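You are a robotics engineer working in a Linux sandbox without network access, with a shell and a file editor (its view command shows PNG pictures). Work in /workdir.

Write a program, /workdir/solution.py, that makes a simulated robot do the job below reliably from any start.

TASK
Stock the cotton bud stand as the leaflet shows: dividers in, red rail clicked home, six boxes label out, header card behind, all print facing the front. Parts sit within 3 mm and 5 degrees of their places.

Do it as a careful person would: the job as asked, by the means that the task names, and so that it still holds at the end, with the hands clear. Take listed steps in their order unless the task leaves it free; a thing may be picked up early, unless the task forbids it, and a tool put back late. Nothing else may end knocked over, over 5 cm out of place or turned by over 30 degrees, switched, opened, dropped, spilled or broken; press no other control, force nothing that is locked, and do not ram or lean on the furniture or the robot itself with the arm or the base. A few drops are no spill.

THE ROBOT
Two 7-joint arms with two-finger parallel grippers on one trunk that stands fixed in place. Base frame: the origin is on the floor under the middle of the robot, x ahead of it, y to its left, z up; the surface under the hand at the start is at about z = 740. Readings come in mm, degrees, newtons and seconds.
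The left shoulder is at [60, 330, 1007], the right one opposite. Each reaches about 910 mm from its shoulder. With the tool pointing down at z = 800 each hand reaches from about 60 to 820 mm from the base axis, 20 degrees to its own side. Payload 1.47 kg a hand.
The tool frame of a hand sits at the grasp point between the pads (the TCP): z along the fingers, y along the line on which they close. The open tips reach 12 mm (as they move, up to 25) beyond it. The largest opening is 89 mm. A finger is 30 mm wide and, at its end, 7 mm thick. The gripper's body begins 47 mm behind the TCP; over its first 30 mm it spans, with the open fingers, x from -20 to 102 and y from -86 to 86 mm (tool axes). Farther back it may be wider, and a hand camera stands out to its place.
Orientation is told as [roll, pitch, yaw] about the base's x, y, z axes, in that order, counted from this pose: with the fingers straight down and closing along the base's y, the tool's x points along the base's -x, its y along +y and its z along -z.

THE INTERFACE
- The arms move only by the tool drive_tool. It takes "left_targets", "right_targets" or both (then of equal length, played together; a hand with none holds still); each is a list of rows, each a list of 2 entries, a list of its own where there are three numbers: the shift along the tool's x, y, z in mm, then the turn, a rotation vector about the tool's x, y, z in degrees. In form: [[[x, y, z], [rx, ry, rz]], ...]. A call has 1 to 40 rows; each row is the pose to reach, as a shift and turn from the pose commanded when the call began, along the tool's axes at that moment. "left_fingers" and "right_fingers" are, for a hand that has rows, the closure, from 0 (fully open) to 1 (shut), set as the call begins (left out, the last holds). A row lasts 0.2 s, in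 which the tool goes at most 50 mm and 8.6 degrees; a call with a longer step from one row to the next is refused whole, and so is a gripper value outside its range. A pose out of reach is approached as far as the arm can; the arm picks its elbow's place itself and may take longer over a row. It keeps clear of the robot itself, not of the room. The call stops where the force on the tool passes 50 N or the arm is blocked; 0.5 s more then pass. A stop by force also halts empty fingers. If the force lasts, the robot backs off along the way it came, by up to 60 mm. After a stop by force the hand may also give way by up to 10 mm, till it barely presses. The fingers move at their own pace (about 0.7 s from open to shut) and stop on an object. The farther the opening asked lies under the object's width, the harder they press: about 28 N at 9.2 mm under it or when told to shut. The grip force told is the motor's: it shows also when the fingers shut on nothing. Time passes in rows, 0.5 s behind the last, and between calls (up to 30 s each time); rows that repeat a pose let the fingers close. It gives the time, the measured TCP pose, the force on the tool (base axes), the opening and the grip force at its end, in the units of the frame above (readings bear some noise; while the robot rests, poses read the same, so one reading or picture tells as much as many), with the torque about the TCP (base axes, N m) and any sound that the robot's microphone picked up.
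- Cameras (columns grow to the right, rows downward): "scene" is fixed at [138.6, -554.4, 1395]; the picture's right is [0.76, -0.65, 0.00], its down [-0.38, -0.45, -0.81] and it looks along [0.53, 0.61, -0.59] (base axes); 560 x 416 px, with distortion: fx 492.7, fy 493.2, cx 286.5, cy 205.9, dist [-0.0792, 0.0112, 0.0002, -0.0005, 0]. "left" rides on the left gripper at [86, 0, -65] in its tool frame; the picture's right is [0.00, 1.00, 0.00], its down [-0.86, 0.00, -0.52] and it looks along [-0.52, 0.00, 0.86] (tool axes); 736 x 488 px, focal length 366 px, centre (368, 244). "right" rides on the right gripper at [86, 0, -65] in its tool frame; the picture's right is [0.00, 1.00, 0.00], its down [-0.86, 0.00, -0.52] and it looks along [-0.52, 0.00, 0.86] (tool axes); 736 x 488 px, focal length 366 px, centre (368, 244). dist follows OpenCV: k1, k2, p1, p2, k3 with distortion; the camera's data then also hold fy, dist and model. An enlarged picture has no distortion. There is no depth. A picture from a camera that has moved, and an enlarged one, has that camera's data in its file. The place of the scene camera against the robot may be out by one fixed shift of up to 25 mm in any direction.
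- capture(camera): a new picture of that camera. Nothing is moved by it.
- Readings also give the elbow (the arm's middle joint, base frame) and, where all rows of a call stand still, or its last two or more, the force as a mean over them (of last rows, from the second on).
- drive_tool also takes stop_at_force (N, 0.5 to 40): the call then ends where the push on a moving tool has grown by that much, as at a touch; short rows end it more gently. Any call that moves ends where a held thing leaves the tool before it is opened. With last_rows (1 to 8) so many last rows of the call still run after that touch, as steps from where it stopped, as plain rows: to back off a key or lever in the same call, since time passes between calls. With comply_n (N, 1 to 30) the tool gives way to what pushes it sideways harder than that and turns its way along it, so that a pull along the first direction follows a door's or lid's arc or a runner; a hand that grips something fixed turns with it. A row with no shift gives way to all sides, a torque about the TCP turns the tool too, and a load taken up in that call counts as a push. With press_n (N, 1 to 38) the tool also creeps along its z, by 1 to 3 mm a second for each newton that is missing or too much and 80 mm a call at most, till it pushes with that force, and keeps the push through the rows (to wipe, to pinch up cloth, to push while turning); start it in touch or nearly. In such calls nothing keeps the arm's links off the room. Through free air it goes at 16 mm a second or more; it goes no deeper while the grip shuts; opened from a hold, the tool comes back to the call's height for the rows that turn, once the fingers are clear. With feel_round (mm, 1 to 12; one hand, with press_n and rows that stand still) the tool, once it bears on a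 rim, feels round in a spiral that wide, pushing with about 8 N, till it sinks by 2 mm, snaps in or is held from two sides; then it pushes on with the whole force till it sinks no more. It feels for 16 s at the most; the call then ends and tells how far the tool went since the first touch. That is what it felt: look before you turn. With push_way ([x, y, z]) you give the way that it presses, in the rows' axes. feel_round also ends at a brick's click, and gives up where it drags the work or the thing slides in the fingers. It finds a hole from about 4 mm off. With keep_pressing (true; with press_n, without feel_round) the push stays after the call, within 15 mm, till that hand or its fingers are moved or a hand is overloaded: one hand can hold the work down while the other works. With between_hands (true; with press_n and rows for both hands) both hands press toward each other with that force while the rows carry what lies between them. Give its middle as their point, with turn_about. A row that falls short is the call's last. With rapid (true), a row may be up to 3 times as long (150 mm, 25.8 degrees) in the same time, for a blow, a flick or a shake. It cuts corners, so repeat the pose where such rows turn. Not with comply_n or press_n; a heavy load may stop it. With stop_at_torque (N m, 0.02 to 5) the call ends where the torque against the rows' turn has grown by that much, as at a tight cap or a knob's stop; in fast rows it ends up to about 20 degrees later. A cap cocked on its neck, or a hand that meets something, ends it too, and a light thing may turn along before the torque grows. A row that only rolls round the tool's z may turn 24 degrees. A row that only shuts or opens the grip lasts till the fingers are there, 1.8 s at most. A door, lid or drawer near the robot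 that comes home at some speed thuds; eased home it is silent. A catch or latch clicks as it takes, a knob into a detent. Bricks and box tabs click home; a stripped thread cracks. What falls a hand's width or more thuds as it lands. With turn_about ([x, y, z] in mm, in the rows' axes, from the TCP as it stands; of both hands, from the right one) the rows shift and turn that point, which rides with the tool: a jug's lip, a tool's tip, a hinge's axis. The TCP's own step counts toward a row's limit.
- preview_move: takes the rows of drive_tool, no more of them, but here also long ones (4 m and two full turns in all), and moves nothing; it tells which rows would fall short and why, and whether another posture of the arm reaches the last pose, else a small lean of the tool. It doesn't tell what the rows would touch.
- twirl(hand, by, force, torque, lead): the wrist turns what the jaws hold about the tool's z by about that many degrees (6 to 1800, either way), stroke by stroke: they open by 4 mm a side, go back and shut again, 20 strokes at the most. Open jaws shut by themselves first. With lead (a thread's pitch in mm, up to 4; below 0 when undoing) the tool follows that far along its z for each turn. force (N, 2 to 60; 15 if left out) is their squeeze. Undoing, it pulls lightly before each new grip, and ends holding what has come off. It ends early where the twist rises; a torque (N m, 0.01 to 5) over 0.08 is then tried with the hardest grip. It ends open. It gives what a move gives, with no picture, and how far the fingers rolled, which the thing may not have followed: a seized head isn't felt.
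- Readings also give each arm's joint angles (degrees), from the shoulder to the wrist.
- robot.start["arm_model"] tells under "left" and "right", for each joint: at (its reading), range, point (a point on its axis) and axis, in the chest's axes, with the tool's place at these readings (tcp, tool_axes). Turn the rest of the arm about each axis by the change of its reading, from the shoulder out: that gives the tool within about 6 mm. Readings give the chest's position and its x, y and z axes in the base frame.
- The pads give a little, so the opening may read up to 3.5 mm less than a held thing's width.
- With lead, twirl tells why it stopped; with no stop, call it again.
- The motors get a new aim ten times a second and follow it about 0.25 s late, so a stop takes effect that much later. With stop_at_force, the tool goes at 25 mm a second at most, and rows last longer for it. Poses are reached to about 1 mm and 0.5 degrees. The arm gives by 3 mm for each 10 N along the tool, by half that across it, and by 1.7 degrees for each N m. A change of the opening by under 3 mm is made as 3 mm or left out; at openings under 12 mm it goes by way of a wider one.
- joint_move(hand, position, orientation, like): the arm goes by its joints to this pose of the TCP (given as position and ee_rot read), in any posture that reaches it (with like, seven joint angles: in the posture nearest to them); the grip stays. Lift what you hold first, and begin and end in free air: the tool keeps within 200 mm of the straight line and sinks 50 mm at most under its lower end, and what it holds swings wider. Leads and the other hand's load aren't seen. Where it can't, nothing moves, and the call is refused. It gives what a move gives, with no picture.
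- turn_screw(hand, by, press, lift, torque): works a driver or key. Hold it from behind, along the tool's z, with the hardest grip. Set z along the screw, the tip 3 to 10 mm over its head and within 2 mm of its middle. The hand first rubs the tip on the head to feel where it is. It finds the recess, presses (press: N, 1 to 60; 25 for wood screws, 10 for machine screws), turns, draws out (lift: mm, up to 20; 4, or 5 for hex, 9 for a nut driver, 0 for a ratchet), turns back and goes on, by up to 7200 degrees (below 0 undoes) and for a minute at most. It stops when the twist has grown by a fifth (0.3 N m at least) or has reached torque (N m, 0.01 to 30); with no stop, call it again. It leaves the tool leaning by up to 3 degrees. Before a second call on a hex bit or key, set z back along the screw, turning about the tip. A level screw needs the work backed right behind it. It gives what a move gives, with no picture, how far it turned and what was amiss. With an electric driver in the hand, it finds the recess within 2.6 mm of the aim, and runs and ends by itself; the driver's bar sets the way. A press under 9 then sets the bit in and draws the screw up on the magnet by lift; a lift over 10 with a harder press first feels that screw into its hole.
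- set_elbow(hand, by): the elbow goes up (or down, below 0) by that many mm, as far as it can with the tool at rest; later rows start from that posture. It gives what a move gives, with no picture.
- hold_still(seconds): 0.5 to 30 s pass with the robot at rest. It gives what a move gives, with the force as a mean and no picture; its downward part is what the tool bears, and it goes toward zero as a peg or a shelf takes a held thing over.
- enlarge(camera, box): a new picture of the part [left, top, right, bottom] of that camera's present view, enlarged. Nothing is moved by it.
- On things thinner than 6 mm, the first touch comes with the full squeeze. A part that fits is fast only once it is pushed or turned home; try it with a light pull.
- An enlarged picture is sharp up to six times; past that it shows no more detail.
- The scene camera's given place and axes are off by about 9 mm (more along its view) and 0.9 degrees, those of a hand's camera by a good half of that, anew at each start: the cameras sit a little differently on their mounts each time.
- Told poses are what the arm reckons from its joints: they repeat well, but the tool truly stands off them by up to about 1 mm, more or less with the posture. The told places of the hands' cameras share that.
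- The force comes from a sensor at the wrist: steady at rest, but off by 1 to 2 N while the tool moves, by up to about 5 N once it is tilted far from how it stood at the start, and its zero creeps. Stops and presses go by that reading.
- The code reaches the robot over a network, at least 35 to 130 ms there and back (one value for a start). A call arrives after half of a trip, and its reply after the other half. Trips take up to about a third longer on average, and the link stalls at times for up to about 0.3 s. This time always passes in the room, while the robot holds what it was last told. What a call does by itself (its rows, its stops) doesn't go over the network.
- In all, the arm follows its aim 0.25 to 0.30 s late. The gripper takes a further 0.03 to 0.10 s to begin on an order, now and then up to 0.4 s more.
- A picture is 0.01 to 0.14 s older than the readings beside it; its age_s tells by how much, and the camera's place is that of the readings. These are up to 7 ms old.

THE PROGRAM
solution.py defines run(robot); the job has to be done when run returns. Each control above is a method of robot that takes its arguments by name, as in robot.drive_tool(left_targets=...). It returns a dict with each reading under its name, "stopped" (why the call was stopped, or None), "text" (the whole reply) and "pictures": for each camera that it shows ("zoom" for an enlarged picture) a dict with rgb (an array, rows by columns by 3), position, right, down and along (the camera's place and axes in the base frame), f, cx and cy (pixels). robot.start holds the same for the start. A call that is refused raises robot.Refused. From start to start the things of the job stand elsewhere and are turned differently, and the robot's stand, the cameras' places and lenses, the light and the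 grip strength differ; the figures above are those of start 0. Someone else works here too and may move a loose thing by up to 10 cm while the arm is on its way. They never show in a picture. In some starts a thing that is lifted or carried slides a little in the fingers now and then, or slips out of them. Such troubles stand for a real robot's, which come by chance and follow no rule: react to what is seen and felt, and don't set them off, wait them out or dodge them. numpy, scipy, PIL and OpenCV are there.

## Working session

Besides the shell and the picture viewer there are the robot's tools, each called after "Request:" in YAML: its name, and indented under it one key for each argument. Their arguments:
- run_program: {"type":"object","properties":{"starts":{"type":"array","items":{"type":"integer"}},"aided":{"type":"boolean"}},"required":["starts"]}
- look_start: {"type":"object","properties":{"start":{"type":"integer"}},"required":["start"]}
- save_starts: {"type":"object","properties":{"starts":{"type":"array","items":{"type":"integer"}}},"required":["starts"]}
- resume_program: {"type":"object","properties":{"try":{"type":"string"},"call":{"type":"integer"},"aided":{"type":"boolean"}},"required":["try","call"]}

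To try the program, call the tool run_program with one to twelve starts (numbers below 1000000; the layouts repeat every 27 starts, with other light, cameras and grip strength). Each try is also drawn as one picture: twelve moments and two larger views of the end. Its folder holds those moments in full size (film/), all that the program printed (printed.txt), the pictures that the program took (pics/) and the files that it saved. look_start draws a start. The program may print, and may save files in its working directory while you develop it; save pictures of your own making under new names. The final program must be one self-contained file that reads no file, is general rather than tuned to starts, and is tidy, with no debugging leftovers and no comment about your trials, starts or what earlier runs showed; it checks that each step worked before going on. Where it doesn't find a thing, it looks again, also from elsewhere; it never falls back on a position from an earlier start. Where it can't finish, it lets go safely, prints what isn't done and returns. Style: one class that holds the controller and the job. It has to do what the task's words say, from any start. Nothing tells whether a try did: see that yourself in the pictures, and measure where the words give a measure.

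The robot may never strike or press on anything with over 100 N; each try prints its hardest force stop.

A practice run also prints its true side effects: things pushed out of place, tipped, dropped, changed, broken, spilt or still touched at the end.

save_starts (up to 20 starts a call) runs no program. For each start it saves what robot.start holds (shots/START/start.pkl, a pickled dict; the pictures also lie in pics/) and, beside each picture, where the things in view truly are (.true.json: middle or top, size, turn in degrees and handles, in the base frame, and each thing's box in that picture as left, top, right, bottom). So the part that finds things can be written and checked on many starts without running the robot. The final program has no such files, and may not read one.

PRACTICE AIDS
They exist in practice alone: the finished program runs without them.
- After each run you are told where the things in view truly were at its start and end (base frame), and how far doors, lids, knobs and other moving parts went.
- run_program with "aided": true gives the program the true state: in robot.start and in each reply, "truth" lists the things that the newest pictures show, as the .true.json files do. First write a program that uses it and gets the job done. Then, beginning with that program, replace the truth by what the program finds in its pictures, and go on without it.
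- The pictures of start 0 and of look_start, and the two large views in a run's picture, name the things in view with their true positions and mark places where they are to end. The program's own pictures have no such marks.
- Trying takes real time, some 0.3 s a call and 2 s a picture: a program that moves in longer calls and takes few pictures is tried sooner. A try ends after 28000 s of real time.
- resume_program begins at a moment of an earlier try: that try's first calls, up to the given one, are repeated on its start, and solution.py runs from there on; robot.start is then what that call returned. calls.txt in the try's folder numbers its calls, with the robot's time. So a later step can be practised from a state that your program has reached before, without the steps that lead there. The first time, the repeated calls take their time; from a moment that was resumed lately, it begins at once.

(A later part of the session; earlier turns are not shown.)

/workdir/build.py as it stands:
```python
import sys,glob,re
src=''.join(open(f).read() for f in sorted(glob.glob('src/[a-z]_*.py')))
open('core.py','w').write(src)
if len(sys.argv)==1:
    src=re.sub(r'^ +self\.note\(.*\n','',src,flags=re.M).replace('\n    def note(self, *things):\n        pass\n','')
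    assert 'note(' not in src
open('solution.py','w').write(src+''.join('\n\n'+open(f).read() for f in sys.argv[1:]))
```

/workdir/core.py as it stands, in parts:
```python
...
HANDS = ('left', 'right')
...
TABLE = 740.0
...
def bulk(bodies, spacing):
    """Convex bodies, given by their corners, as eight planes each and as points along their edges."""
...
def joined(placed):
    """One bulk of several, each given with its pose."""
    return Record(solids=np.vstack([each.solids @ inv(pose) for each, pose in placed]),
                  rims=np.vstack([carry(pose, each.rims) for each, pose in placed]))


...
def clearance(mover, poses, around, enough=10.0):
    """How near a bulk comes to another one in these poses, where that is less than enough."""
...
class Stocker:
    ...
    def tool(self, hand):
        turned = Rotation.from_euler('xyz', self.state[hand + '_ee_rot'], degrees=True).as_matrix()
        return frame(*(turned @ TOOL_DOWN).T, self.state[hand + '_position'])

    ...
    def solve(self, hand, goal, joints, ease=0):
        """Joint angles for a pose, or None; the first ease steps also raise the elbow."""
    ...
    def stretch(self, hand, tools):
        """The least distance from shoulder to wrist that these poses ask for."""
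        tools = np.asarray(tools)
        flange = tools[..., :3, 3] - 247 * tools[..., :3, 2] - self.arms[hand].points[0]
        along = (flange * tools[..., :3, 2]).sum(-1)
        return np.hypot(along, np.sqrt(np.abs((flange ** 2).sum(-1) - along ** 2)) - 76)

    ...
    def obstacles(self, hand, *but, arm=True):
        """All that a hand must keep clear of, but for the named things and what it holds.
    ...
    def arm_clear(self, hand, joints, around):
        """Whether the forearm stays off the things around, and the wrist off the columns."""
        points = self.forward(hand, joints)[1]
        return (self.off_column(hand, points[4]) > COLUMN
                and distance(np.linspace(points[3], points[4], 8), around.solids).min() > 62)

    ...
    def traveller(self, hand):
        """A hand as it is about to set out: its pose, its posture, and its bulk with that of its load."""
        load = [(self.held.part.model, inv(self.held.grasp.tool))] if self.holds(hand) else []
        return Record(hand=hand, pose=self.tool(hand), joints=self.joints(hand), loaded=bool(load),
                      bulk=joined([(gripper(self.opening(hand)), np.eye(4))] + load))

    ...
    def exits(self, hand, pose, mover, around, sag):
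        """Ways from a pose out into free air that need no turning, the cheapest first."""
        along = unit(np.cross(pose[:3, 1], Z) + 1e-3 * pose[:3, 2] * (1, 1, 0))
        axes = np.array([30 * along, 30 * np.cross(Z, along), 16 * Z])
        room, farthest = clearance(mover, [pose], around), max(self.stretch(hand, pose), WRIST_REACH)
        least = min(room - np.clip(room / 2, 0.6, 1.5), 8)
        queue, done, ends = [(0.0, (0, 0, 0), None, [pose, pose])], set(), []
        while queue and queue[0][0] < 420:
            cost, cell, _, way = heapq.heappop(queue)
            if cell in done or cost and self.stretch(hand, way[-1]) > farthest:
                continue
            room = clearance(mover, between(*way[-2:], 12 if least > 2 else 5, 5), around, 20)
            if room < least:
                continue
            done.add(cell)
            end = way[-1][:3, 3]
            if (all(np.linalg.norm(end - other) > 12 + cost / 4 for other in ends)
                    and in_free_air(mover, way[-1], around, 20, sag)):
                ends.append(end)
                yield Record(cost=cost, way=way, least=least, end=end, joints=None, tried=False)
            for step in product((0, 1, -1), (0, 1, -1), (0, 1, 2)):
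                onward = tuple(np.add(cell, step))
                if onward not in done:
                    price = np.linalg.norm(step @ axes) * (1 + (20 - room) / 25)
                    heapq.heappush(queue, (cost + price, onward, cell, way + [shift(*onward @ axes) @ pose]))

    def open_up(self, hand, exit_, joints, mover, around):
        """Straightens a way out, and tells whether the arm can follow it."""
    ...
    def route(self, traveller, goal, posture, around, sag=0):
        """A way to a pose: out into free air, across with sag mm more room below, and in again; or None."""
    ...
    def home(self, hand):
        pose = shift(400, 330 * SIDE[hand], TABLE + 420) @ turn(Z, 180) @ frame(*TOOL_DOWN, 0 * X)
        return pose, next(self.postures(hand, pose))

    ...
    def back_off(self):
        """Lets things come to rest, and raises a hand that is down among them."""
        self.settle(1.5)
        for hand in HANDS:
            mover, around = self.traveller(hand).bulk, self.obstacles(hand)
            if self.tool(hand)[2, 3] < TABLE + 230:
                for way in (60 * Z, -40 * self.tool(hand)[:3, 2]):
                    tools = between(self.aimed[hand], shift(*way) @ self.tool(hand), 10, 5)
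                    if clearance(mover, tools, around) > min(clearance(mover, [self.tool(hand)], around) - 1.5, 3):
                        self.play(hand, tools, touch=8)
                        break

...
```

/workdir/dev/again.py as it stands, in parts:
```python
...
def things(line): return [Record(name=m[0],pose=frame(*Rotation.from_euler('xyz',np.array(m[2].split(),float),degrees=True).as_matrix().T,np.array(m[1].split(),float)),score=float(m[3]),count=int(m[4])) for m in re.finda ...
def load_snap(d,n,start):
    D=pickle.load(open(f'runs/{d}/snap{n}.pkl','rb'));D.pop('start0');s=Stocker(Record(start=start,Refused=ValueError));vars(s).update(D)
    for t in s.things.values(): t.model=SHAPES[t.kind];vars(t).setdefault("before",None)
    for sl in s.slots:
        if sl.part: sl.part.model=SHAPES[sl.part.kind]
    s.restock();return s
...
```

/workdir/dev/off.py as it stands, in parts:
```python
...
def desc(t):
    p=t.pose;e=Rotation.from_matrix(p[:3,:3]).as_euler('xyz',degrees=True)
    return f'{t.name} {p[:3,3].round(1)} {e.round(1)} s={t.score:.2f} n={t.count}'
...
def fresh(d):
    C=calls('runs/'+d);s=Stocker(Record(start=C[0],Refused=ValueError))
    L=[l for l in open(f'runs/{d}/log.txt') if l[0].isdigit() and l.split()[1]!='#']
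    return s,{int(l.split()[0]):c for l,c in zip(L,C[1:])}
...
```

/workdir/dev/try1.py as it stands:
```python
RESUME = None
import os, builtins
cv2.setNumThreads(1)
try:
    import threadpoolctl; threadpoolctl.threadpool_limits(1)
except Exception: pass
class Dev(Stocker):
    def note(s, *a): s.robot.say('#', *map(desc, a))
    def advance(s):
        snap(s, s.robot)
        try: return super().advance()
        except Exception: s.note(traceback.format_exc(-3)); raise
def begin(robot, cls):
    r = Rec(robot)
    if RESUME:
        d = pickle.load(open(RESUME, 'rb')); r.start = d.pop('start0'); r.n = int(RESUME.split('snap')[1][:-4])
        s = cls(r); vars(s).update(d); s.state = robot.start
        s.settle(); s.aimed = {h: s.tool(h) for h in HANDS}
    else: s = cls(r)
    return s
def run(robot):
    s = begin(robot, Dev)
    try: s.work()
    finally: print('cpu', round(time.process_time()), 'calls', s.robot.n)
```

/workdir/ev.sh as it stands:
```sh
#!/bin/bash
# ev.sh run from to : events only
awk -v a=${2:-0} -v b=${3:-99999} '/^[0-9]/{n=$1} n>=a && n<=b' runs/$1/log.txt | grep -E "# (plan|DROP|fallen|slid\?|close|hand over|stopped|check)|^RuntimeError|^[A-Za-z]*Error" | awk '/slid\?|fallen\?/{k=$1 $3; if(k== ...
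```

```bash
cd /workdir && cat src/e_planning.py && grep -n "def in_free_air" -A14 src/a_shapes.py && grep -n "def withdrawn" -A12 src/a_shapes.py && cat dev/off.py | head -40
```

```text
    # ---- Planning a grasp for both ends of a trip ----

    @staticmethod
    def places():
        """The places in the stand, in the leaflet's order, each with the ways that lead into it.

        A way lists the part's poses in the stand's frame, from above the place to where it is let
        go; at its mouth, the part's lead is about to enter. Long plates enter with a corner first.
        Leaning forward on the way leaves the fingers room behind a box, and spares the arm some reach.
        """
        def slot(kind, place, ways, lead=0 * X):
            return Record(kind=kind, place=place, ways=ways, lead=lead, part=None, sits=None)

        def way(place, steps, mouth, lead=0 * X):
            poses = [shift(x, y, z - place[2, 3]) @ place @ turn(Y, -tilt, lead) for x, y, z, tilt in steps]
            return [Record(poses=poses, mouth=mouth, cost=0)]

        slots = []
        for x in (LANE / 2, -LANE / 2):
            place = shift(x, -1.6, DIVIDER_SEAT) @ turn(Z, 90)
            steps = [(0, y, z, 0) for y, z in ((-3.5, HIGH_FLOOR + 28), (-3.5, HIGH_FLOOR + 3), (-3.5, LOW_FLOOR - 3),
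                                               (0, LOW_FLOOR - 3), (0, DIVIDER_SEAT))]
            slots.append(slot('divider', place, way(place, steps, 1), 30 * X))
        place, lead = shift(0, GROOVE_Y, RAIL_SEAT), -169 * X
        steps = ((4.5, -6, LOW_FLOOR + 26, 3.6), (4.5, -6, LOW_FLOOR + 3, 3.6), (4.5, 0, LOW_FLOOR + 3, 3.6),
                 (4.5, 0, LOW_FLOOR - 4, 3.6), (-3, 0, LOW_FLOOR - 4, 3.6), (-2.8, 0, LOW_FLOOR - 6, 0),
                 (-2.6, 0, RAIL_SEAT + 1, 0))
        slots.append(slot('rail', place, way(place, steps, 2, lead), lead))
        for front, back, floor, wall, over in ((1.15, 48.6, HIGH_FLOOR, RIB, DIVIDER_SEAT + 108),
                                               (GROOVE_Y + 3, -20.05, LOW_FLOOR, RAIL_SEAT + 32 - LOW_FLOOR, 98)):
            for x in (0, -LANE - 0.1, LANE + 0.1):
                ways = []
                for lean in (0, 3, 6, 8, 10, 12, 16, 20, 24):
                    overhang = wall * np.tan(np.radians(lean))
                    play = max((back - front - 43 - overhang) / 2, 0.9)
                    steps = [(play, over + 20), (play, over)]
                    if overhang > 2.5:
                        steps += [(play, floor + 2), (-1, floor + 2)]
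                    poses = [shift(x, front + overhang + y, z) @ turn(X, lean) @ shift(y=21.5)
                             for y, z in steps + [(steps[-1][0], floor)]]
                    if overhang < 4:
                        ways.append(Record(poses=poses, mouth=1, cost=(lean + 2 * overhang) / 7))
                slots.append(slot('box', shift(x, (front + back) / 2, floor), ways))
        place, lead = shift(0, CARD_Y, CARD_SEAT), -100 * X
        steps = ((4, 0.5, HIGH_FLOOR + 95, 2), (4, 0.5, HIGH_FLOOR + 3, 2), (4, 0.5, HIGH_FLOOR - 4, 2),
                 (-1.5, 0.5, HIGH_FLOOR - 4, 2), (-1.5, 0.5, HIGH_FLOOR - 5, 0), (0, 0.3, CARD_SEAT, 0))
        ways = way(place, steps, 1, lead)
        ways[0].poses[0] = ways[0].poses[0] @ turn(X, 12)
        ways[0].poses[-1] = ways[0].poses[-1] @ turn(X, 0.6, 15 * Z)
        return slots + [slot('card', place, ways, lead)]

    def ways_into(self, slot, stand=None):
        stand = self.things['stand'].pose if stand is None else stand
        return [Record(**dict(vars(way), poses=[stand @ pose for pose in way.poses])) for way in slot.ways]

    def spots(self, part):
        """Ways to set a part down on free table near the stand: a box upright or on one end, a plate leaning low."""
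        stand, taken, ways = self.things['stand'].pose, [], []
        stances = {(0, 0): 0, (0, 90): 5, (0, -90): 5} if part.kind == 'box' else {
            (lean, tilt): 4 - abs(lean) / 20 for lean in (-80, -50, 0, 50, 80) for tilt in (0, 90, 180, 270)}
        around = joined([(thing.model, thing.pose) for thing in self.things.values() if thing is not part]
                        + [(bulk(self.fences, 1e4), np.eye(4))])
        places = block(np.arange(360, 700, 20), np.arange(-400, 540, 20), [TABLE])
        room = distance(places + 8 * Z, around.solids)
        costs = (np.linalg.norm(places - centre(part), axis=1) / 300 + np.abs(places - stand[:3, 3])[:, 1] / 200
                 + places[:, 0] / 300 - np.minimum(room, 110) / 30)
        for i in np.argsort(costs):
            if room[i] > 45 and len(taken) < 4 and all(np.linalg.norm(places[i] - other) > 90 for other in taken):
                taken.append(places[i])
                for yaw, ((lean, tilt), price) in product(np.arange(-180, 180, 30), stances.items()):
                    pose = frame(*levelled(stand)[:3, :3].T, places[i]) @ turn(Z, yaw) @ turn(X, lean) @ turn(Y, tilt)
                    pose = grounded(pose @ shift(*-part.model.middle), part.model)
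                    if clearance(part.model, [pose], around, 25) >= 22:
                        ways.append(Record(poses=[shift(z=22) @ pose, pose], mouth=0,
                                           cost=costs[i] - costs.min() + (price or abs(yaw) / 60)))
        return ways

    def approaches(self, part, anyhow):
        """The poses in which the fingers meet a part and lift it, clear of the stand if it is in there.

        Anyhow, they may meet a far box askew, as if it leaned toward the robot.
        """
        found, rise, stand = [], LIFT[part.kind], joined([(SHAPES['stand'], self.things['stand'].pose)])
        while part.astray and rise < 70 and clearance(part.model, [shift(z=rise) @ part.pose], stand) < 0:
            rise += 10
        for lean in (0, 5, -5, 10, -10, 15, -15, 20, -20) if anyhow and part.kind == 'box' and not part.astray else [0]:
            pose = (part.pose if part.astray else upright(part.pose)) @ turn(X, lean, 60 * Z)
            found.append(Record(poses=[pose, shift(z=rise) @ pose], lean=lean, cost=abs(lean) / 5))
        return found

    def effort(self, hand, way, tools, reach=WRIST_REACH):
        """What a way costs with each of these grasps; infinite where the arm cannot get there from above."""
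        tools = np.array([pose @ tools for pose in way.poses])
        stretch = self.stretch(hand, tools).max(0)
        nearest = self.off_column(hand, tools[..., :3, 3] - 247 * tools[..., :3, 2]).min(0)
        lowest = (tools[..., 2, :3] @ BODY_CORNERS.T + tools[..., 2, 3:]).min((0, -1))
        tilt = np.degrees(np.arccos(np.clip(-tools[-1, ..., 2, 2], -1, 1)))
        cost = (way.cost + tilt / 40 + np.maximum(tilt - 50, 0) / 25 + np.maximum(stretch - 620, 0) / 25
                + np.maximum(stretch - 633, 0) / 6 + 2 * self.failures(hand, tools[0]))
        return np.where((stretch < reach) & (nearest > COLUMN + 20) & (tilt < 92) & (lowest > TABLE), cost, np.inf)

    def plan_take(self, hand, thing, grasp, ways, around, budget=np.inf, room=3.0):
        """The cheapest free way to close the fingers on a part with this grasp, or None.

        A grasp by the very tips is for a plate that lies flat; they then go down to what it lies on.
        """
        own, stub = joined([(thing.model, thing.pose)]), 5 * (grasp.depth < 6)
        for way in ways:
            cost = float(self.effort(hand, way, grasp.tool, UTMOST_REACH))
            tool, lifted = (pose @ grasp.tool for pose in way.poses)
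            if cost >= budget or clearance(gripper(grasp.width, stub), [tool], around) < room:
                continue
            for spare in (22, 32, 45, 14, 10) if thing.kind == 'box' else (20, 14, 10, 7):
                opening = min(grasp.width + spare, 88)
                mover, before = gripper(opening, stub), tool @ withdrawn(thing.kind, grasp, 20)
                deepest = tool @ shift(z=(fingertip(grasp.width) - fingertip(opening)) * (stub > 0))
                entry = between(before, deepest, 10, 5)[::-1]
                if (clearance(gripper(opening), [tool], own) >= min(4, spare / 2.5)
                        and clearance(mover, entry[:1], around) >= room
                        and clearance(mover, entry + [before, lifted], around) >= room):
                    return Record(way=way, tools=[before, tool, lifted], opening=opening,
                                  cost=cost + (spare < 20) * 0.4 + (spare < 10) * 2)
        return None

    def puts(self, hand, kind, grasp, ways, around, budget=np.inf, room=3.0, tries=16):
        """Free ways to bring a part so held to its place, the cheapest first."""
        costs = [float(self.effort(hand, way, grasp.tool, UTMOST_REACH)) for way in ways]
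        for i in np.argsort(costs)[:tries]:
            if costs[i] >= budget:
                break
            tools = [pose @ grasp.tool for pose in ways[i].poses]
            if clearance(gripper(grasp.width), tools[::-1], around) < room + 0.5:
                continue
            away = tools[-1] @ withdrawn(kind, grasp, 12)
            wanted = 14 + int(150 * abs(tools[-1][2, 1])) * (kind == 'box')
            for spare in (wanted, 22, 14, 10, 7) if kind == 'box' else (14, 10):
                opening = min(grasp.width + min(spare, wanted), 88)
                if clearance(gripper(opening), between(away, tools[-1], 12, 5), around) >= room - 0.5:
                    yield Record(way=ways[i], tools=tools + [away], opening=opening, cost=costs[i] + (spare < 10) * 0.3)
                    break

    def reachable(self, hand, moves, around):
        """The first of these moves that the arm gets through, with its posture; or None."""
        for move in moves:
            move.posture = self.posture_for(hand, move.tools, around)
            if move.posture is not None:
                return move
        return None

    def way_for(self, hand, kind, grasp, ways, around, room):
        return self.reachable(hand, self.puts(hand, kind, grasp, ways, around, room=room, tries=120), around)

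    def connects(self, hand, part, grasp, take, put, around):
        """Whether there is a route from where a part is lifted to where it is put, and to a part astray at all."""
        bulk_ = joined([(gripper(grasp.width), np.eye(4)), (part.model, inv(grasp.tool))])
        lifted = Record(hand=hand, pose=take.tools[-1], joints=self.follow(hand, take.posture, take.tools, around),
                        loaded=True, bulk=bulk_)
        pose, joints = self.home(hand)
        empty = Record(hand=hand, pose=pose, joints=joints, loaded=False, bulk=gripper(take.opening))
        return self.route(lifted, put.tools[0], put.posture, around) and (
            not part.astray or self.route(empty, take.tools[0], take.posture, self.obstacles(hand, arm=False)))

    def plan(self, hand, part, ways, budget=12.0, anyhow=False, routed=True):
        """The cheapest grasp with which a hand can take a part and bring it along one of the ways, or None."""
        options, around, best = grasps(part.kind, anyhow), self.obstacles(hand, part.name, arm=False), None
        tools = np.array([grasp.tool for grasp in options])
        approaches = self.approaches(part, anyhow)
        taking = np.min([self.effort(hand, way, tools) for way in approaches], axis=0)
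        putting = np.full(len(options), np.inf)
        near = taking < budget
        for way in ways:
            putting[near] = np.minimum(putting[near], self.effort(hand, way, tools[near]))
        prices = np.array([grasp.cost for grasp in options])
        least = prices + taking + putting
        refusals = 0
        for i in np.argsort(least):
            if least[i] >= budget or refusals > 50:
                break
            grasp = options[i]
            take = self.plan_take(hand, part, grasp, approaches, around, budget - prices[i] - putting[i])
            puts = take and self.puts(hand, part.kind, grasp, ways, around, budget - prices[i] - take.cost)
            first = puts and next(puts, None)
            if not first:
                continue
            put = self.reachable(hand, [take], around) and self.reachable(hand, chain([first], islice(puts, 5)), around)
            if not put:
                refusals += 1
                continue
            spin = abs(take.posture[6]) + abs(put.posture[6]) + abs(take.posture[6] - put.posture[6])
            cost = prices[i] + take.cost + put.cost + spin / 30
            if cost < budget:
                if routed and not self.connects(hand, part, grasp, take, put, around):
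                    refusals += 7
                    continue
                best = Record(hand=hand, part=part, grasp=grasp, take=take, put=put, anyhow=anyhow, cost=cost)
                budget = cost - 0.1
        return best

    def hands_for(self, part):
        """The hands that may go for a part, the nearer one first; none reaches far over to the other one's side."""
        aside = (centre(part) - self.things['stand'].pose[:3, 3])[1]
        return [hand for hand in HANDS[::1 if aside > 0 else -1] if SIDE[hand] * aside > -130]

    def choose(self, parts, ways, budget=12.0, anyhow=False):
        """The cheapest plan for any of these parts."""
        best = None
        for part in parts:
            for hand in self.hands_for(part):
                best = self.plan(hand, part, ways, best.cost if best else budget, anyhow) or best
        return best
192:def in_free_air(mover, pose, around, room, sag):
193-    """Whether a bulk has so much room all round, even if it hangs lower by sag."""
194-    return all(clearance(mover, [shift(z=-drop) @ pose], around, room) >= room for drop in {0, sag})
195-
196-
197-def hidden(points, eye, solids):
198-    """Which points a solid hides from the eye."""
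199-    planes = solids.transpose(1, 0, 2).reshape(-1, 4)
200-    start = (planes[:, :3] @ points.T + planes[:, 3:] + 0.3).astype(np.float32)
201-    rate = (planes[:, :3] @ eye + planes[:, 3] + 0.3).astype(np.float32)[:, None] - start
202-    crossing = -start / np.where(np.abs(rate) < 1e-6, 1e-6, rate)
203-    enters = np.where(rate < 0, crossing, 0).reshape(8, len(solids), len(points)).max(0)
204-    leaves = np.where(rate < 0, 1, crossing).reshape(8, len(solids), len(points)).min(0)
205-    return (np.maximum(enters, 0) < np.minimum(leaves, 1)).any(0)
206-
373:def withdrawn(kind, grasp, spare):
374-    """The step back along the fingers that takes all of their width off a part, with so many mm to spare."""
375-    own = carry(inv(grasp.tool), SHAPES[kind].rims)
376-    overlap = fingertip(grasp.width) - own[np.abs(own[:, 0]) < 19, 2].min(initial=np.inf)
377-    return shift(z=-max(overlap, grasp.depth) - spare)
378-
379-
380-@lru_cache(None)
381-def grasps(kind, anyhow=False):
382-    """Ways to pinch a part: the tool's pose in the part's frame, the width held, and a cost.
383-
384-    The fingers take the faces and come from above. Anyhow, they come from all sides, and they may
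385-    also take the upper and the lower edge; the divider's edges only near its low end.
import sys,time,pickle;sys.path.insert(0,'.')
from core import *
np.set_printoptions(precision=2,suppress=True,linewidth=200)
def calls(d):
    f=open(d+'/calls.pkl','rb');out=[]
    while True:
        try: out.append(pickle.load(f))
        except EOFError: return out
def alltruth(C):
    T={}
    for c in [C[0]]+[c[2] for c in C[1:]]:
        for t in (c.get('truth') if isinstance(c,dict) else None) or []: T[t['name'],tuple(t['centre'])]=t
    return list(T.values())
def load(d):
    C=calls(d);s=Stocker(Record(start=C[0],Refused=ValueError));V,s.white,_=pickle.load(open(d+'/views.pkl','rb'))
    V=[Record(**dict(v,image=(v['image']/s.white[v['hand']]).astype('f4'))) for v in V]
    return s,V,alltruth(C)
def desc(t):
    p=t.pose;e=Rotation.from_matrix(p[:3,:3]).as_euler('xyz',degrees=True)
    return f'{t.name} {p[:3,3].round(1)} {e.round(1)} s={t.score:.2f} n={t.count}'
def draw(s,view,things,scale=1):
    im=np.clip(view.image*s.white[view.hand],0,255).astype('u1')[:,:,::-1].copy();im=cv2.resize(im,None,fx=scale,fy=scale,interpolation=cv2.INTER_CUBIC)
    sol=np.vstack([solids_of(things),view.hands])
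    for t in things:
        seen=s.sight(t,view,sol);k=s.framed(view,seen.pixels)
        if not k.any(): continue
        seen=Record(**{a:b[k] for a,b in vars(seen).items()});o,w=s.match(view,seen,2)
        for p,g in zip(seen.pixels,(np.abs(o)<1)&(w>.02)): cv2.circle(im,tuple(((p+.5)*scale-.5).round().astype(int).tolist()),1 if scale>1 else 0,(0,255,0) if g else (0,0,255),-1)
    return im
def restore(d,snapfile,base=None):
    """a Stocker as in a snapshot, and the calls by their number"""
    C=calls('runs/'+d);D=pickle.load(open('runs/'+snapfile,'rb'));s=Stocker(Record(start=D.pop('start0'),Refused=ValueError));vars(s).update(D)
    first=int(open(f'runs/{d}/log.txt').readline().split()[0])
    L=[l for l in open(f'runs/{d}/log.txt') if l[0].isdigit() and l.split()[1]!='#']
    return s,{int(l.split()[0]):c for l,c in zip(L,C[1:])}
def view_at(s,K,n):
    name,kw,r=K[n];m=n
    while K[m][0] in('capture','enlarge'): m-=1
    s.state=K[m][2];start=s.robot.start
    s.robot=Record(start=start,capture=lambda **k:r,enlarge=lambda **k:r,Refused=ValueError)
```

```bash
cd /workdir && export OMP_NUM_THREADS=1 OPENBLAS_NUM_THREADS=1 && cat > t5.py <<'E'
from dev.again import *
d='046_start116'
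s0,K=fresh(d);s=load_snap(d,560,s0.robot.start);s.state=K[560][2];s.aimed={h:s.tool(h) for h in HANDS}
h='left';tr=s.traveller(h);around=s.obstacles(h)
print(np.degrees(tr.joints).round(), 'stretch',s.stretch(h,tr.pose),'clear',clearance(tr.bulk,[tr.pose],around))
for t in s.things.values(): print(desc(t), clearance(tr.bulk,[tr.pose],joined([(t.model,t.pose)]),100), t.lost)
print('fences',clearance(tr.bulk,[tr.pose],bulk(s.fences,1e4),100))
ex=list(islice(s.exits(h,tr.pose,tr.bulk,around,0),45));print(len(ex))
for e in ex[:10]: print(round(e.cost),(e.end-tr.pose[:3,3]).round(),s.open_up(h,e,tr.joints,tr.bulk,around))
print(s.solve(h,tr.pose,tr.joints), s.arm_clear(h,tr.joints,around))
print(s.route(tr,*s.home(h),around) is not None)
E
python t5.py
```

```text
[-4. 49.  8. 49. 34. 78. 92.] stretch 630.8847243017651 clear 10.0
stand [701.4  95.2 739.9] [  0.2  -0.  -83.3] s=0.99 n=2961 7.7522163 False
leaflet [947.3 140.8 740.3] [ -0.   -0.  -97.4] s=0.83 n=116 100 False
rail rest [547.1  94.1 739.4] [  0.1  -0.  -97.6] s=0.91 n=312 100 False
card rest [644.4 514.9 739.6] [ 0.  -0.2  4. ] s=0.86 n=472 100 False
divider rest [ 743.  -320.5  740.2] [-0.1  0.  29.6] s=0.92 n=261 100 False
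fences 100
0
[-0.07  0.86  0.14  0.85  0.59  1.36  1.6 ] True
False
```

```bash
cd /workdir && sed -n 1,195p src/a_shapes.py
```

```text
"""Stocks the cotton bud stand: dividers, price rail, six boxes, header card.

Things are found by fitting models of their edges to the hand cameras' pictures; the stand serves
to calibrate those cameras. Grasps and paths are planned against a model of everything in view.
While one hand puts a part in, the other one watches it from the side.

Poses are 4 x 4 matrices in mm. A thing's own frame lies in the middle of its underside, with x
along its length, y toward its back and z up.
"""
import heapq
from contextlib import suppress
from functools import lru_cache
from itertools import chain, combinations, islice, product
from types import SimpleNamespace as Record

import cv2
import numpy as np
from scipy import ndimage
from scipy.spatial import ConvexHull, KDTree
from scipy.spatial.transform import Rotation

X, Y, Z = np.eye(3)
HANDS = ('left', 'right')
OTHER = {'left': 'right', 'right': 'left'}
SIDE = {'left': 1, 'right': -1}
TABLE = 740.0
TOOL_DOWN = np.diag([-1.0, 1.0, -1.0])
FULL_OPENING = 88.7
COLUMN, WRIST_REACH, UTMOST_REACH = 165.0, 641.0, 647.0

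# Heights and ledges in the stand's frame.
LOW_FLOOR, HIGH_FLOOR, RIB = 18.0, 66.0, 6.0
DIVIDER_SEAT, RAIL_SEAT, CARD_SEAT = 6.0, 6.0, 36.0
LANE = 115.0
GROOVE_Y, CARD_Y = -70.3, 71.3
REST_SLOT = 20.0
LIFT = {'divider': 32, 'rail': 20, 'box': 14, 'card': 32}
RUB = {'divider': 1.6, 'rail': 2.2, 'card': 3.0}

# How far a fit may move a camera (mm, degrees), or a thing that may lie anyhow.
FIXED, LOOSE = (1e-3, 1e-3), (1.0, 0.15)
FREE = np.full(6, 4.0)

# Ways in which the colour falls across an edge, from its inside to its outside.
GREY = np.array([1, 1, 1]) / 3
DARK = -GREY
YELLOW = np.array([0.4, 0.4, -0.8])
RED = np.array([0.8, -1.6, 0.8])
WOOD = np.array([0.9, 0.0, -0.9])
ANY = np.zeros(3)


def shift(x=0.0, y=0.0, z=0.0):
    return np.array([[1, 0, 0, x], [0, 1, 0, y], [0, 0, 1, z], [0, 0, 0, 1]], float)


def turn(axis, degrees, about=(0.0, 0.0, 0.0)):
    pose = shift()
    pose[:3, :3] = cv2.Rodrigues(np.radians(degrees) * np.asarray(axis, float))[0]
    pose[:3, 3] = about - pose[:3, :3] @ about
    return pose


def frame(x_axis, y_axis, z_axis, origin):
    return np.vstack([np.column_stack([x_axis, y_axis, z_axis, origin]), [0, 0, 0, 1]])


def inv(pose):
    return np.linalg.inv(pose)


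def carry(pose, points):
    return (pose[:3, :3] @ np.transpose(points)).T + pose[:3, 3]


def unit(vectors):
    return vectors / (np.linalg.norm(vectors, axis=-1, keepdims=True) + 1e-12)


def to_step(pose):
    """A pose as six numbers: its shift and its rotation vector in degrees."""
    return np.concatenate([pose[:3, 3], np.degrees(cv2.Rodrigues(pose[:3, :3])[0].ravel())])


def from_step(step):
    return shift(*step[:3]) @ turn(step[3:], 1.0)


def roll_pitch_yaw(tool):
    turned = tool[:3, :3] @ TOOL_DOWN
    yaw = np.degrees(np.arctan2(turned[1, 0], turned[0, 0]))
    rest = turn(Z, -yaw)[:3, :3] @ turned
    return np.r_[np.degrees(np.arctan2([-rest[1, 2], -rest[2, 0]], [rest[1, 1], rest[0, 0]])), yaw]


def gap(a, b):
    """How far two poses lie apart, in mm and in degrees."""
    step = to_step(inv(a) @ b)
    return np.linalg.norm(step[:3]), np.linalg.norm(step[3:])


def between(a, b, mm, degrees):
    """Poses on the straight way from a to b, the last one being b."""
    step = to_step(inv(a) @ b)
    count = int(max(np.linalg.norm(step[:3]) / mm, np.linalg.norm(step[3:]) / degrees)) + 1
    return [a @ from_step(step * k / count) for k in range(1, count + 1)]


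def through(poses, mm, degrees):
    """Poses on straight ways from each of these to the next."""
    return [pose for a, b in zip(poses, poses[1:]) for pose in between(a, b, mm, degrees)]


def levelled(pose):
    """The nearest pose that stands upright on the table."""
    return shift(*pose[:2, 3], TABLE) @ turn(Z, np.degrees(np.arctan2(pose[1, 0], pose[0, 0])))


def upright(pose):
    """The pose of a plate that no longer leans to either face."""
    return pose @ turn(X, -np.degrees(np.arctan2(pose[2, 1], pose[2, 2])))


def grounded(pose, model):
    """The pose raised or lowered till a shape just touches the table."""
    return shift(z=TABLE - carry(pose, model.corners)[:, 2].min()) @ pose


def moved(thing, move=np.eye(4), **changes):
    """A copy of a thing, or of any record with a pose."""
    return Record(**{**vars(thing), 'pose': move @ thing.pose, **changes})


def centre(thing):
    return carry(thing.pose, thing.model.middle)


def block(xs, ys, zs):
    return np.array(list(product(xs, ys, zs)), float)


def grid(span, step):
    steps = np.arange(-round(span / step), round(span / step) + 1) * step
    return np.array(list(product(steps, steps)), float)


def bulk(bodies, spacing):
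    """Convex bodies, given by their corners, as eight planes each and as points along their edges."""
    solids, rims = [], []
    for corners in bodies:
        planes = ConvexHull(corners).equations
        planes = planes[np.unique(planes.round(3) + 0.0, axis=0, return_index=True)[1]]
        solids.append(np.resize(planes, (8, 4)))
        on = np.abs(corners @ planes[:, :3].T + planes[:, 3]) < 1e-3
        for (a, on_a), (b, on_b) in combinations(zip(corners, on), 2):
            if (on_a & on_b).sum() > 1:
                rims.append(np.linspace(a, b, int(np.linalg.norm(b - a) / spacing) + 2))
    return Record(solids=np.array(solids), rims=np.unique(np.vstack(rims).round(2), axis=0))


def joined(placed):
    """One bulk of several, each given with its pose."""
    return Record(solids=np.vstack([each.solids @ inv(pose) for each, pose in placed]),
                  rims=np.vstack([carry(pose, each.rims) for each, pose in placed]))


def solids_of(things):
    return np.vstack([np.zeros((0, 8, 4))] + [thing.model.solids @ inv(thing.pose) for thing in things])


def distance(points, solids):
    """How far each point at least lies from the nearest solid; below zero inside it."""
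    planes = solids.transpose(1, 0, 2).reshape(-1, 4).astype(np.float32)
    heights = planes[:, :3] @ points.reshape(-1, 3).T.astype(np.float32) + planes[:, 3:]
    return heights.reshape(8, len(solids), *points.shape[:-1]).max(0).min(0, initial=np.inf)


def clearance(mover, poses, around, enough=10.0):
    """How near a bulk comes to another one in these poses, where that is less than enough."""
    placed = np.vstack([carry(pose, mover.rims) for pose in poses])
    low, high = placed.min(0) - enough, placed.max(0) + enough
    normals = around.solids[..., :3]
    apart = (normals @ (low + high) - np.abs(normals) @ (high - low)) / 2 + around.solids[..., 3]
    solids = around.solids[(apart < 0).all(1)]
    rims = around.rims[((around.rims > low) & (around.rims < high)).all(1)]
    least = min(distance(placed, solids).min(), enough)
    if len(rims) and least > 0:
        least = min(least, distance(np.vstack([carry(inv(pose), rims) for pose in poses]), mover.solids).min())
    return least


def in_free_air(mover, pose, around, room, sag):
    """Whether a bulk has so much room all round, even if it hangs lower by sag."""
    return all(clearance(mover, [shift(z=-drop) @ pose], around, room) >= room for drop in {0, sag})
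```

```bash
cd /workdir && python - <<'E'
from dev.sub import *
sub('b',"room, farthest = clearance(mover, [pose], around), max(","room, farthest = clearance(mover, [pose], around, 80), max(")
sub('g',"if self.tool(hand)[2, 3] < TABLE + 230:","if self.tool(hand)[2, 3] < TABLE + 300:")
E
python build.py dev/rec.py dev/try1.py; python t5.py | tail -8; W=190 ./ev.sh 046_start106 400 | tail -42
```

```text
68 [-33.  26.  16.] True
68 [-26. -33.  16.] True
78 [-30.  -3.  48.] True
88 [-7. 60.  0.] True
113 [-33.  26.  80.] True
113 [-26. -33.  80.] True
[-0.07  0.86  0.14  0.85  0.59  1.36  1.6 ] True
True
400 # stopped 30.51 [-2.37 0.45 30.5 0.14 -0.11 -0.02]
412 # stopped 34.39 [2.54 -0.44 34.48 0.07 -1.51 0.08]
429 # stopped 30.52 [-3.48 -1. 30.52 -0.19 -0.27 -0.02]
446 # stopped 30.57 [0.38 -0.01 30.58 0.34 -0.37 0.1 ]
458 # stopped 34.67 [3.79 1.32 34.86 -0.3 -2.03 0.01]
470 # stopped 33.39 [2.11 -1.92 33.48 0.1 -1.55 -0.23]
!! the card does not go in
!! the left hand did not get through
501 # stopped 30.54 [-2.33 -0.34 30.54 0.05 -0.22 0.05]
518 # stopped 30.85 [-1.51 0.43 30.85 -0.13 -0.22 0.2 ]
534 # stopped 30.73 [1.08 -0.71 30.73 0.09 -0.29 -0.27]
553 # stopped 30.36 [-1.1 1.5 30.36 0.17 -0.29 -0.02]
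569 # stopped 30.42 [-0.18 0.06 30.43 0.11 -0.25 0.11]
581 # stopped 32.88 [3.45 -0.66 33.03 -0.14 -1.8 -0.22]
!! the card does not go in
603 # stopped 33.51 [1.66 -0.9 33.71 -0.1 -1.97 -0.11]
619 # stopped 30.54 [-2. 0.65 30.54 0.33 -0.26 0.1 ]
635 # stopped 30.52 [-0.49 -0.06 30.53 -0.07 -0.35 -0.27]
651 # stopped 30.41 [0.73 -0.2 30.4 0.07 -0.18 0.18]
667 # stopped 0.69 [0.1 3.5 0.73 1.22 0.05 0.08]
672 # check [card [695.8 107.5 776.6] [1.3 0.1 -92.8] s=0.75 n=117] [0.52 0.15 0.26 1.22 0.01 -0.17] 0.0
680 # check [box 2 [649.3 110.4 806.7] [0.2 0.1 -92.4] s=0.80 n=370] [-0.61 0.56 0.99 0.18 0.16 0.14] 2.9
680 # check [box 1 [654.6 224.5 805.9] [0.1 -0. -92.7] s=0.82 n=265] [0.32 0.69 0.36 0.1 0.06 -0.15] 2.23
680 # check [box 3 [643.7 -5.3 806.6] [0.1 -0.2 -92.6] s=0.83 n=435] [0.12 0.17 0.8 0.03 -0.17 -0. ] 3.87
680 # check [box 6 [579. 112.7 758.3] [0. -0.3 -92.6] s=0.94 n=372] [0.21 -1.22 0.69 -0.02 -0.21 -0.04] 4.0
680 # check [box 4 [584.1 227.2 758.3] [0.1 -0. -92.7] s=0.95 n=390] [0.71 -1.37 0.83 0.02 0.08 -0.13] 3.65
680 # check [box 5 [574.3 -1.7 758.5] [0.4 -0. -92.4] s=0.86 n=422] [-0.37 -0.82 0.69 0.37 0.03 0.18] 4.0
680 # check [card [695.3 107.3 774.9] [1.2 0.2 -92.4] s=0.87 n=63] [0.39 0.2 -0.84 1.12 0.3 0.19] 0.0
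```

```bash
cd /workdir && grep -E "# (plan|measured|stand|rub|hand over|close)" runs/046_start106/log.txt | awk '$1>=360 && $1<=670' | sed -E 's/  +/ /g; s/\[ /[/g' | cut -c1-230 | head -34
```

```text
362 # stand 14 [stand [624. 112.3 740.1] [0.1 0. -92.6] s=0.77 n=1633] [-0.11 0.48 -1.04 0.05 0.04 -0.03]
362 # plan card left 1.86 42 4 [-2.51 0. 172.77 0. 172. 0. ]
371 # close look [card [628.6 517.6 771.7] [-0.5 -14.5 -3.9] s=0.77 n=76] [card rest [520.5 503.9 739.9] [0.1 -0. -3.9] s=0.62 n=32]
382 # stand 14 [stand [624.3 110.9 740.2] [0.2 -0. -92.6] s=0.85 n=2587] [-1.25 -0.05 -0.86 -0.11 -0.05 -0.14]
382 # measured [stand [624.2 110.9 740.2] [0.2 -0. -92.6] s=0.99 n=2974] [card [699.9 107.5 903.2] [13. -1.7 -92. ] s=0.81 n=144] [-2.84 4.23 -2.03 1.2 0.52 0.2 ]
387 # stand 14 [stand [624.3 111.3 740.3] [0. -0. -92.7] s=0.83 n=2445] [-1.05 0.29 -0.79 -0.09 -0.06 -0.03]
387 # measured [stand [624.5 111.3 740.1] [0. 0. -92.6] s=0.99 n=2974] [card [695.1 101.3 815.3] [0.1 -3. -92.9] s=0.84 n=101] [2.87 0.08 2.26 0.05 -0.91 -0. ]
393 # rub 37.81
398 # rub 34.51
404 # stand 14 [stand [624. 111.2 739.9] [0. -0. -92.6] s=0.81 n=2463] [-1.22 0. -0.8 -0.08 -0.02 -0.05]
404 # measured [stand [624.2 111.2 739.8] [0. 0. -92.6] s=0.99 n=2974] [card [697.1 111.7 812.3] [0.3 0.7 -92.6] s=0.85 n=105] [-2.15 0.06 0.15 0.02 0.8 0.04]
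410 # rub 39.09
416 # stand 14 [stand [624.1 111.2 740.2] [0. -0. -92.6] s=0.82 n=2443] [-1.15 0.49 -0.8 -0.06 -0.04 -0.05]
416 # measured [stand [624.6 111.3 740. ] [-0. -0. -92.6] s=0.99 n=2974] [card [696.2 102.7 811.2] [0.1 -2.3 -92.6] s=0.82 n=99] [1.33 0.05 -0.07 0.02 -0.39 -0.06]
422 # rub 38.12
427 # rub 34.62
433 # stand 14 [stand [624.5 111. 740.4] [0.1 -0. -92.6] s=0.81 n=2455] [-1.45 0.32 -0.96 -0.11 -0.04 -0.11]
433 # measured [stand [624.8 110.9 740.3] [0.1 -0. -92.6] s=0.99 n=2974] [card [696. 113.2 812.6] [-0.2 0.4 -92.6] s=0.87 n=105] [-2.57 0.07 0.4 0.01 0.9 0.05]
439 # rub 38.07
444 # rub 34.67
450 # stand 14 [stand [624.1 111.3 740.3] [0. 0. -92.7] s=0.81 n=2449] [-1.16 0.26 -0.85 -0.1 -0.03 -0.01]
450 # measured [stand [624.5 111.3 740.1] [-0. 0. -92.7] s=0.99 n=2974] [card [696.9 110.5 812.5] [0.6 0.7 -92.6] s=0.86 n=105] [-2.93 0.22 0.02 0.06 1.07 0. ]
456 # rub 38.17
462 # stand 14 [stand [624.1 111.2 740.1] [0. -0. -92.6] s=0.82 n=2436] [-1.48 0.39 -0.78 -0.06 -0.01 -0.06]
462 # measured [stand [624.2 111.1 740.1] [-0. -0. -92.6] s=0.99 n=2974] [card [697. 101.6 811.5] [-0.3 -2.6 -92.7] s=0.83 n=100] [0.89 0.07 -0.11 0.02 -0.33 -0.04]
468 # rub 38.29
483 # stand 14 [stand [624.6 110.8 740. ] [0.2 -0.1 -92.6] s=0.84 n=2553] [-1.54 -0.12 -0.57 -0.01 0.01 -0.08]
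483 # measured [stand [624.5 110.9 740. ] [0.3 -0. -92.5] s=0.99 n=2974] [card [696.6 104.9 903.1] [12. -1.1 -92.1] s=0.85 n=138] [-1.91 -0. -1.64 -0.03 0.83 0.01]
488 # stand 14 [stand [624.2 111. 740.4] [0.1 -0. -92.6] s=0.81 n=2378] [-1.36 0.62 -1.06 0.02 0.02 -0. ]
488 # measured [stand [625. 111.1 740.1] [0.1 0. -92.6] s=0.99 n=2974] [card [695.9 100.5 815. ] [0.3 -2.7 -92.3] s=0.86 n=102] [2.14 -0.04 1.91 0.03 -0.7 -0.04]
494 # rub 37.84
499 # rub 34.74
505 # stand 14 [stand [624.4 111.2 740.3] [0.1 -0. -92.7] s=0.82 n=2390] [-1.22 0.43 -0.75 0.01 0. 0. ]
505 # measured [stand [625.1 111.3 739.9] [0.1 0. -92.6] s=0.99 n=2974] [card [696.7 110.2 812.2] [0.2 0.1 -92.7] s=0.83 n=100] [-0.82 0.1 0.05 0.03 0.31 -0.04]
```

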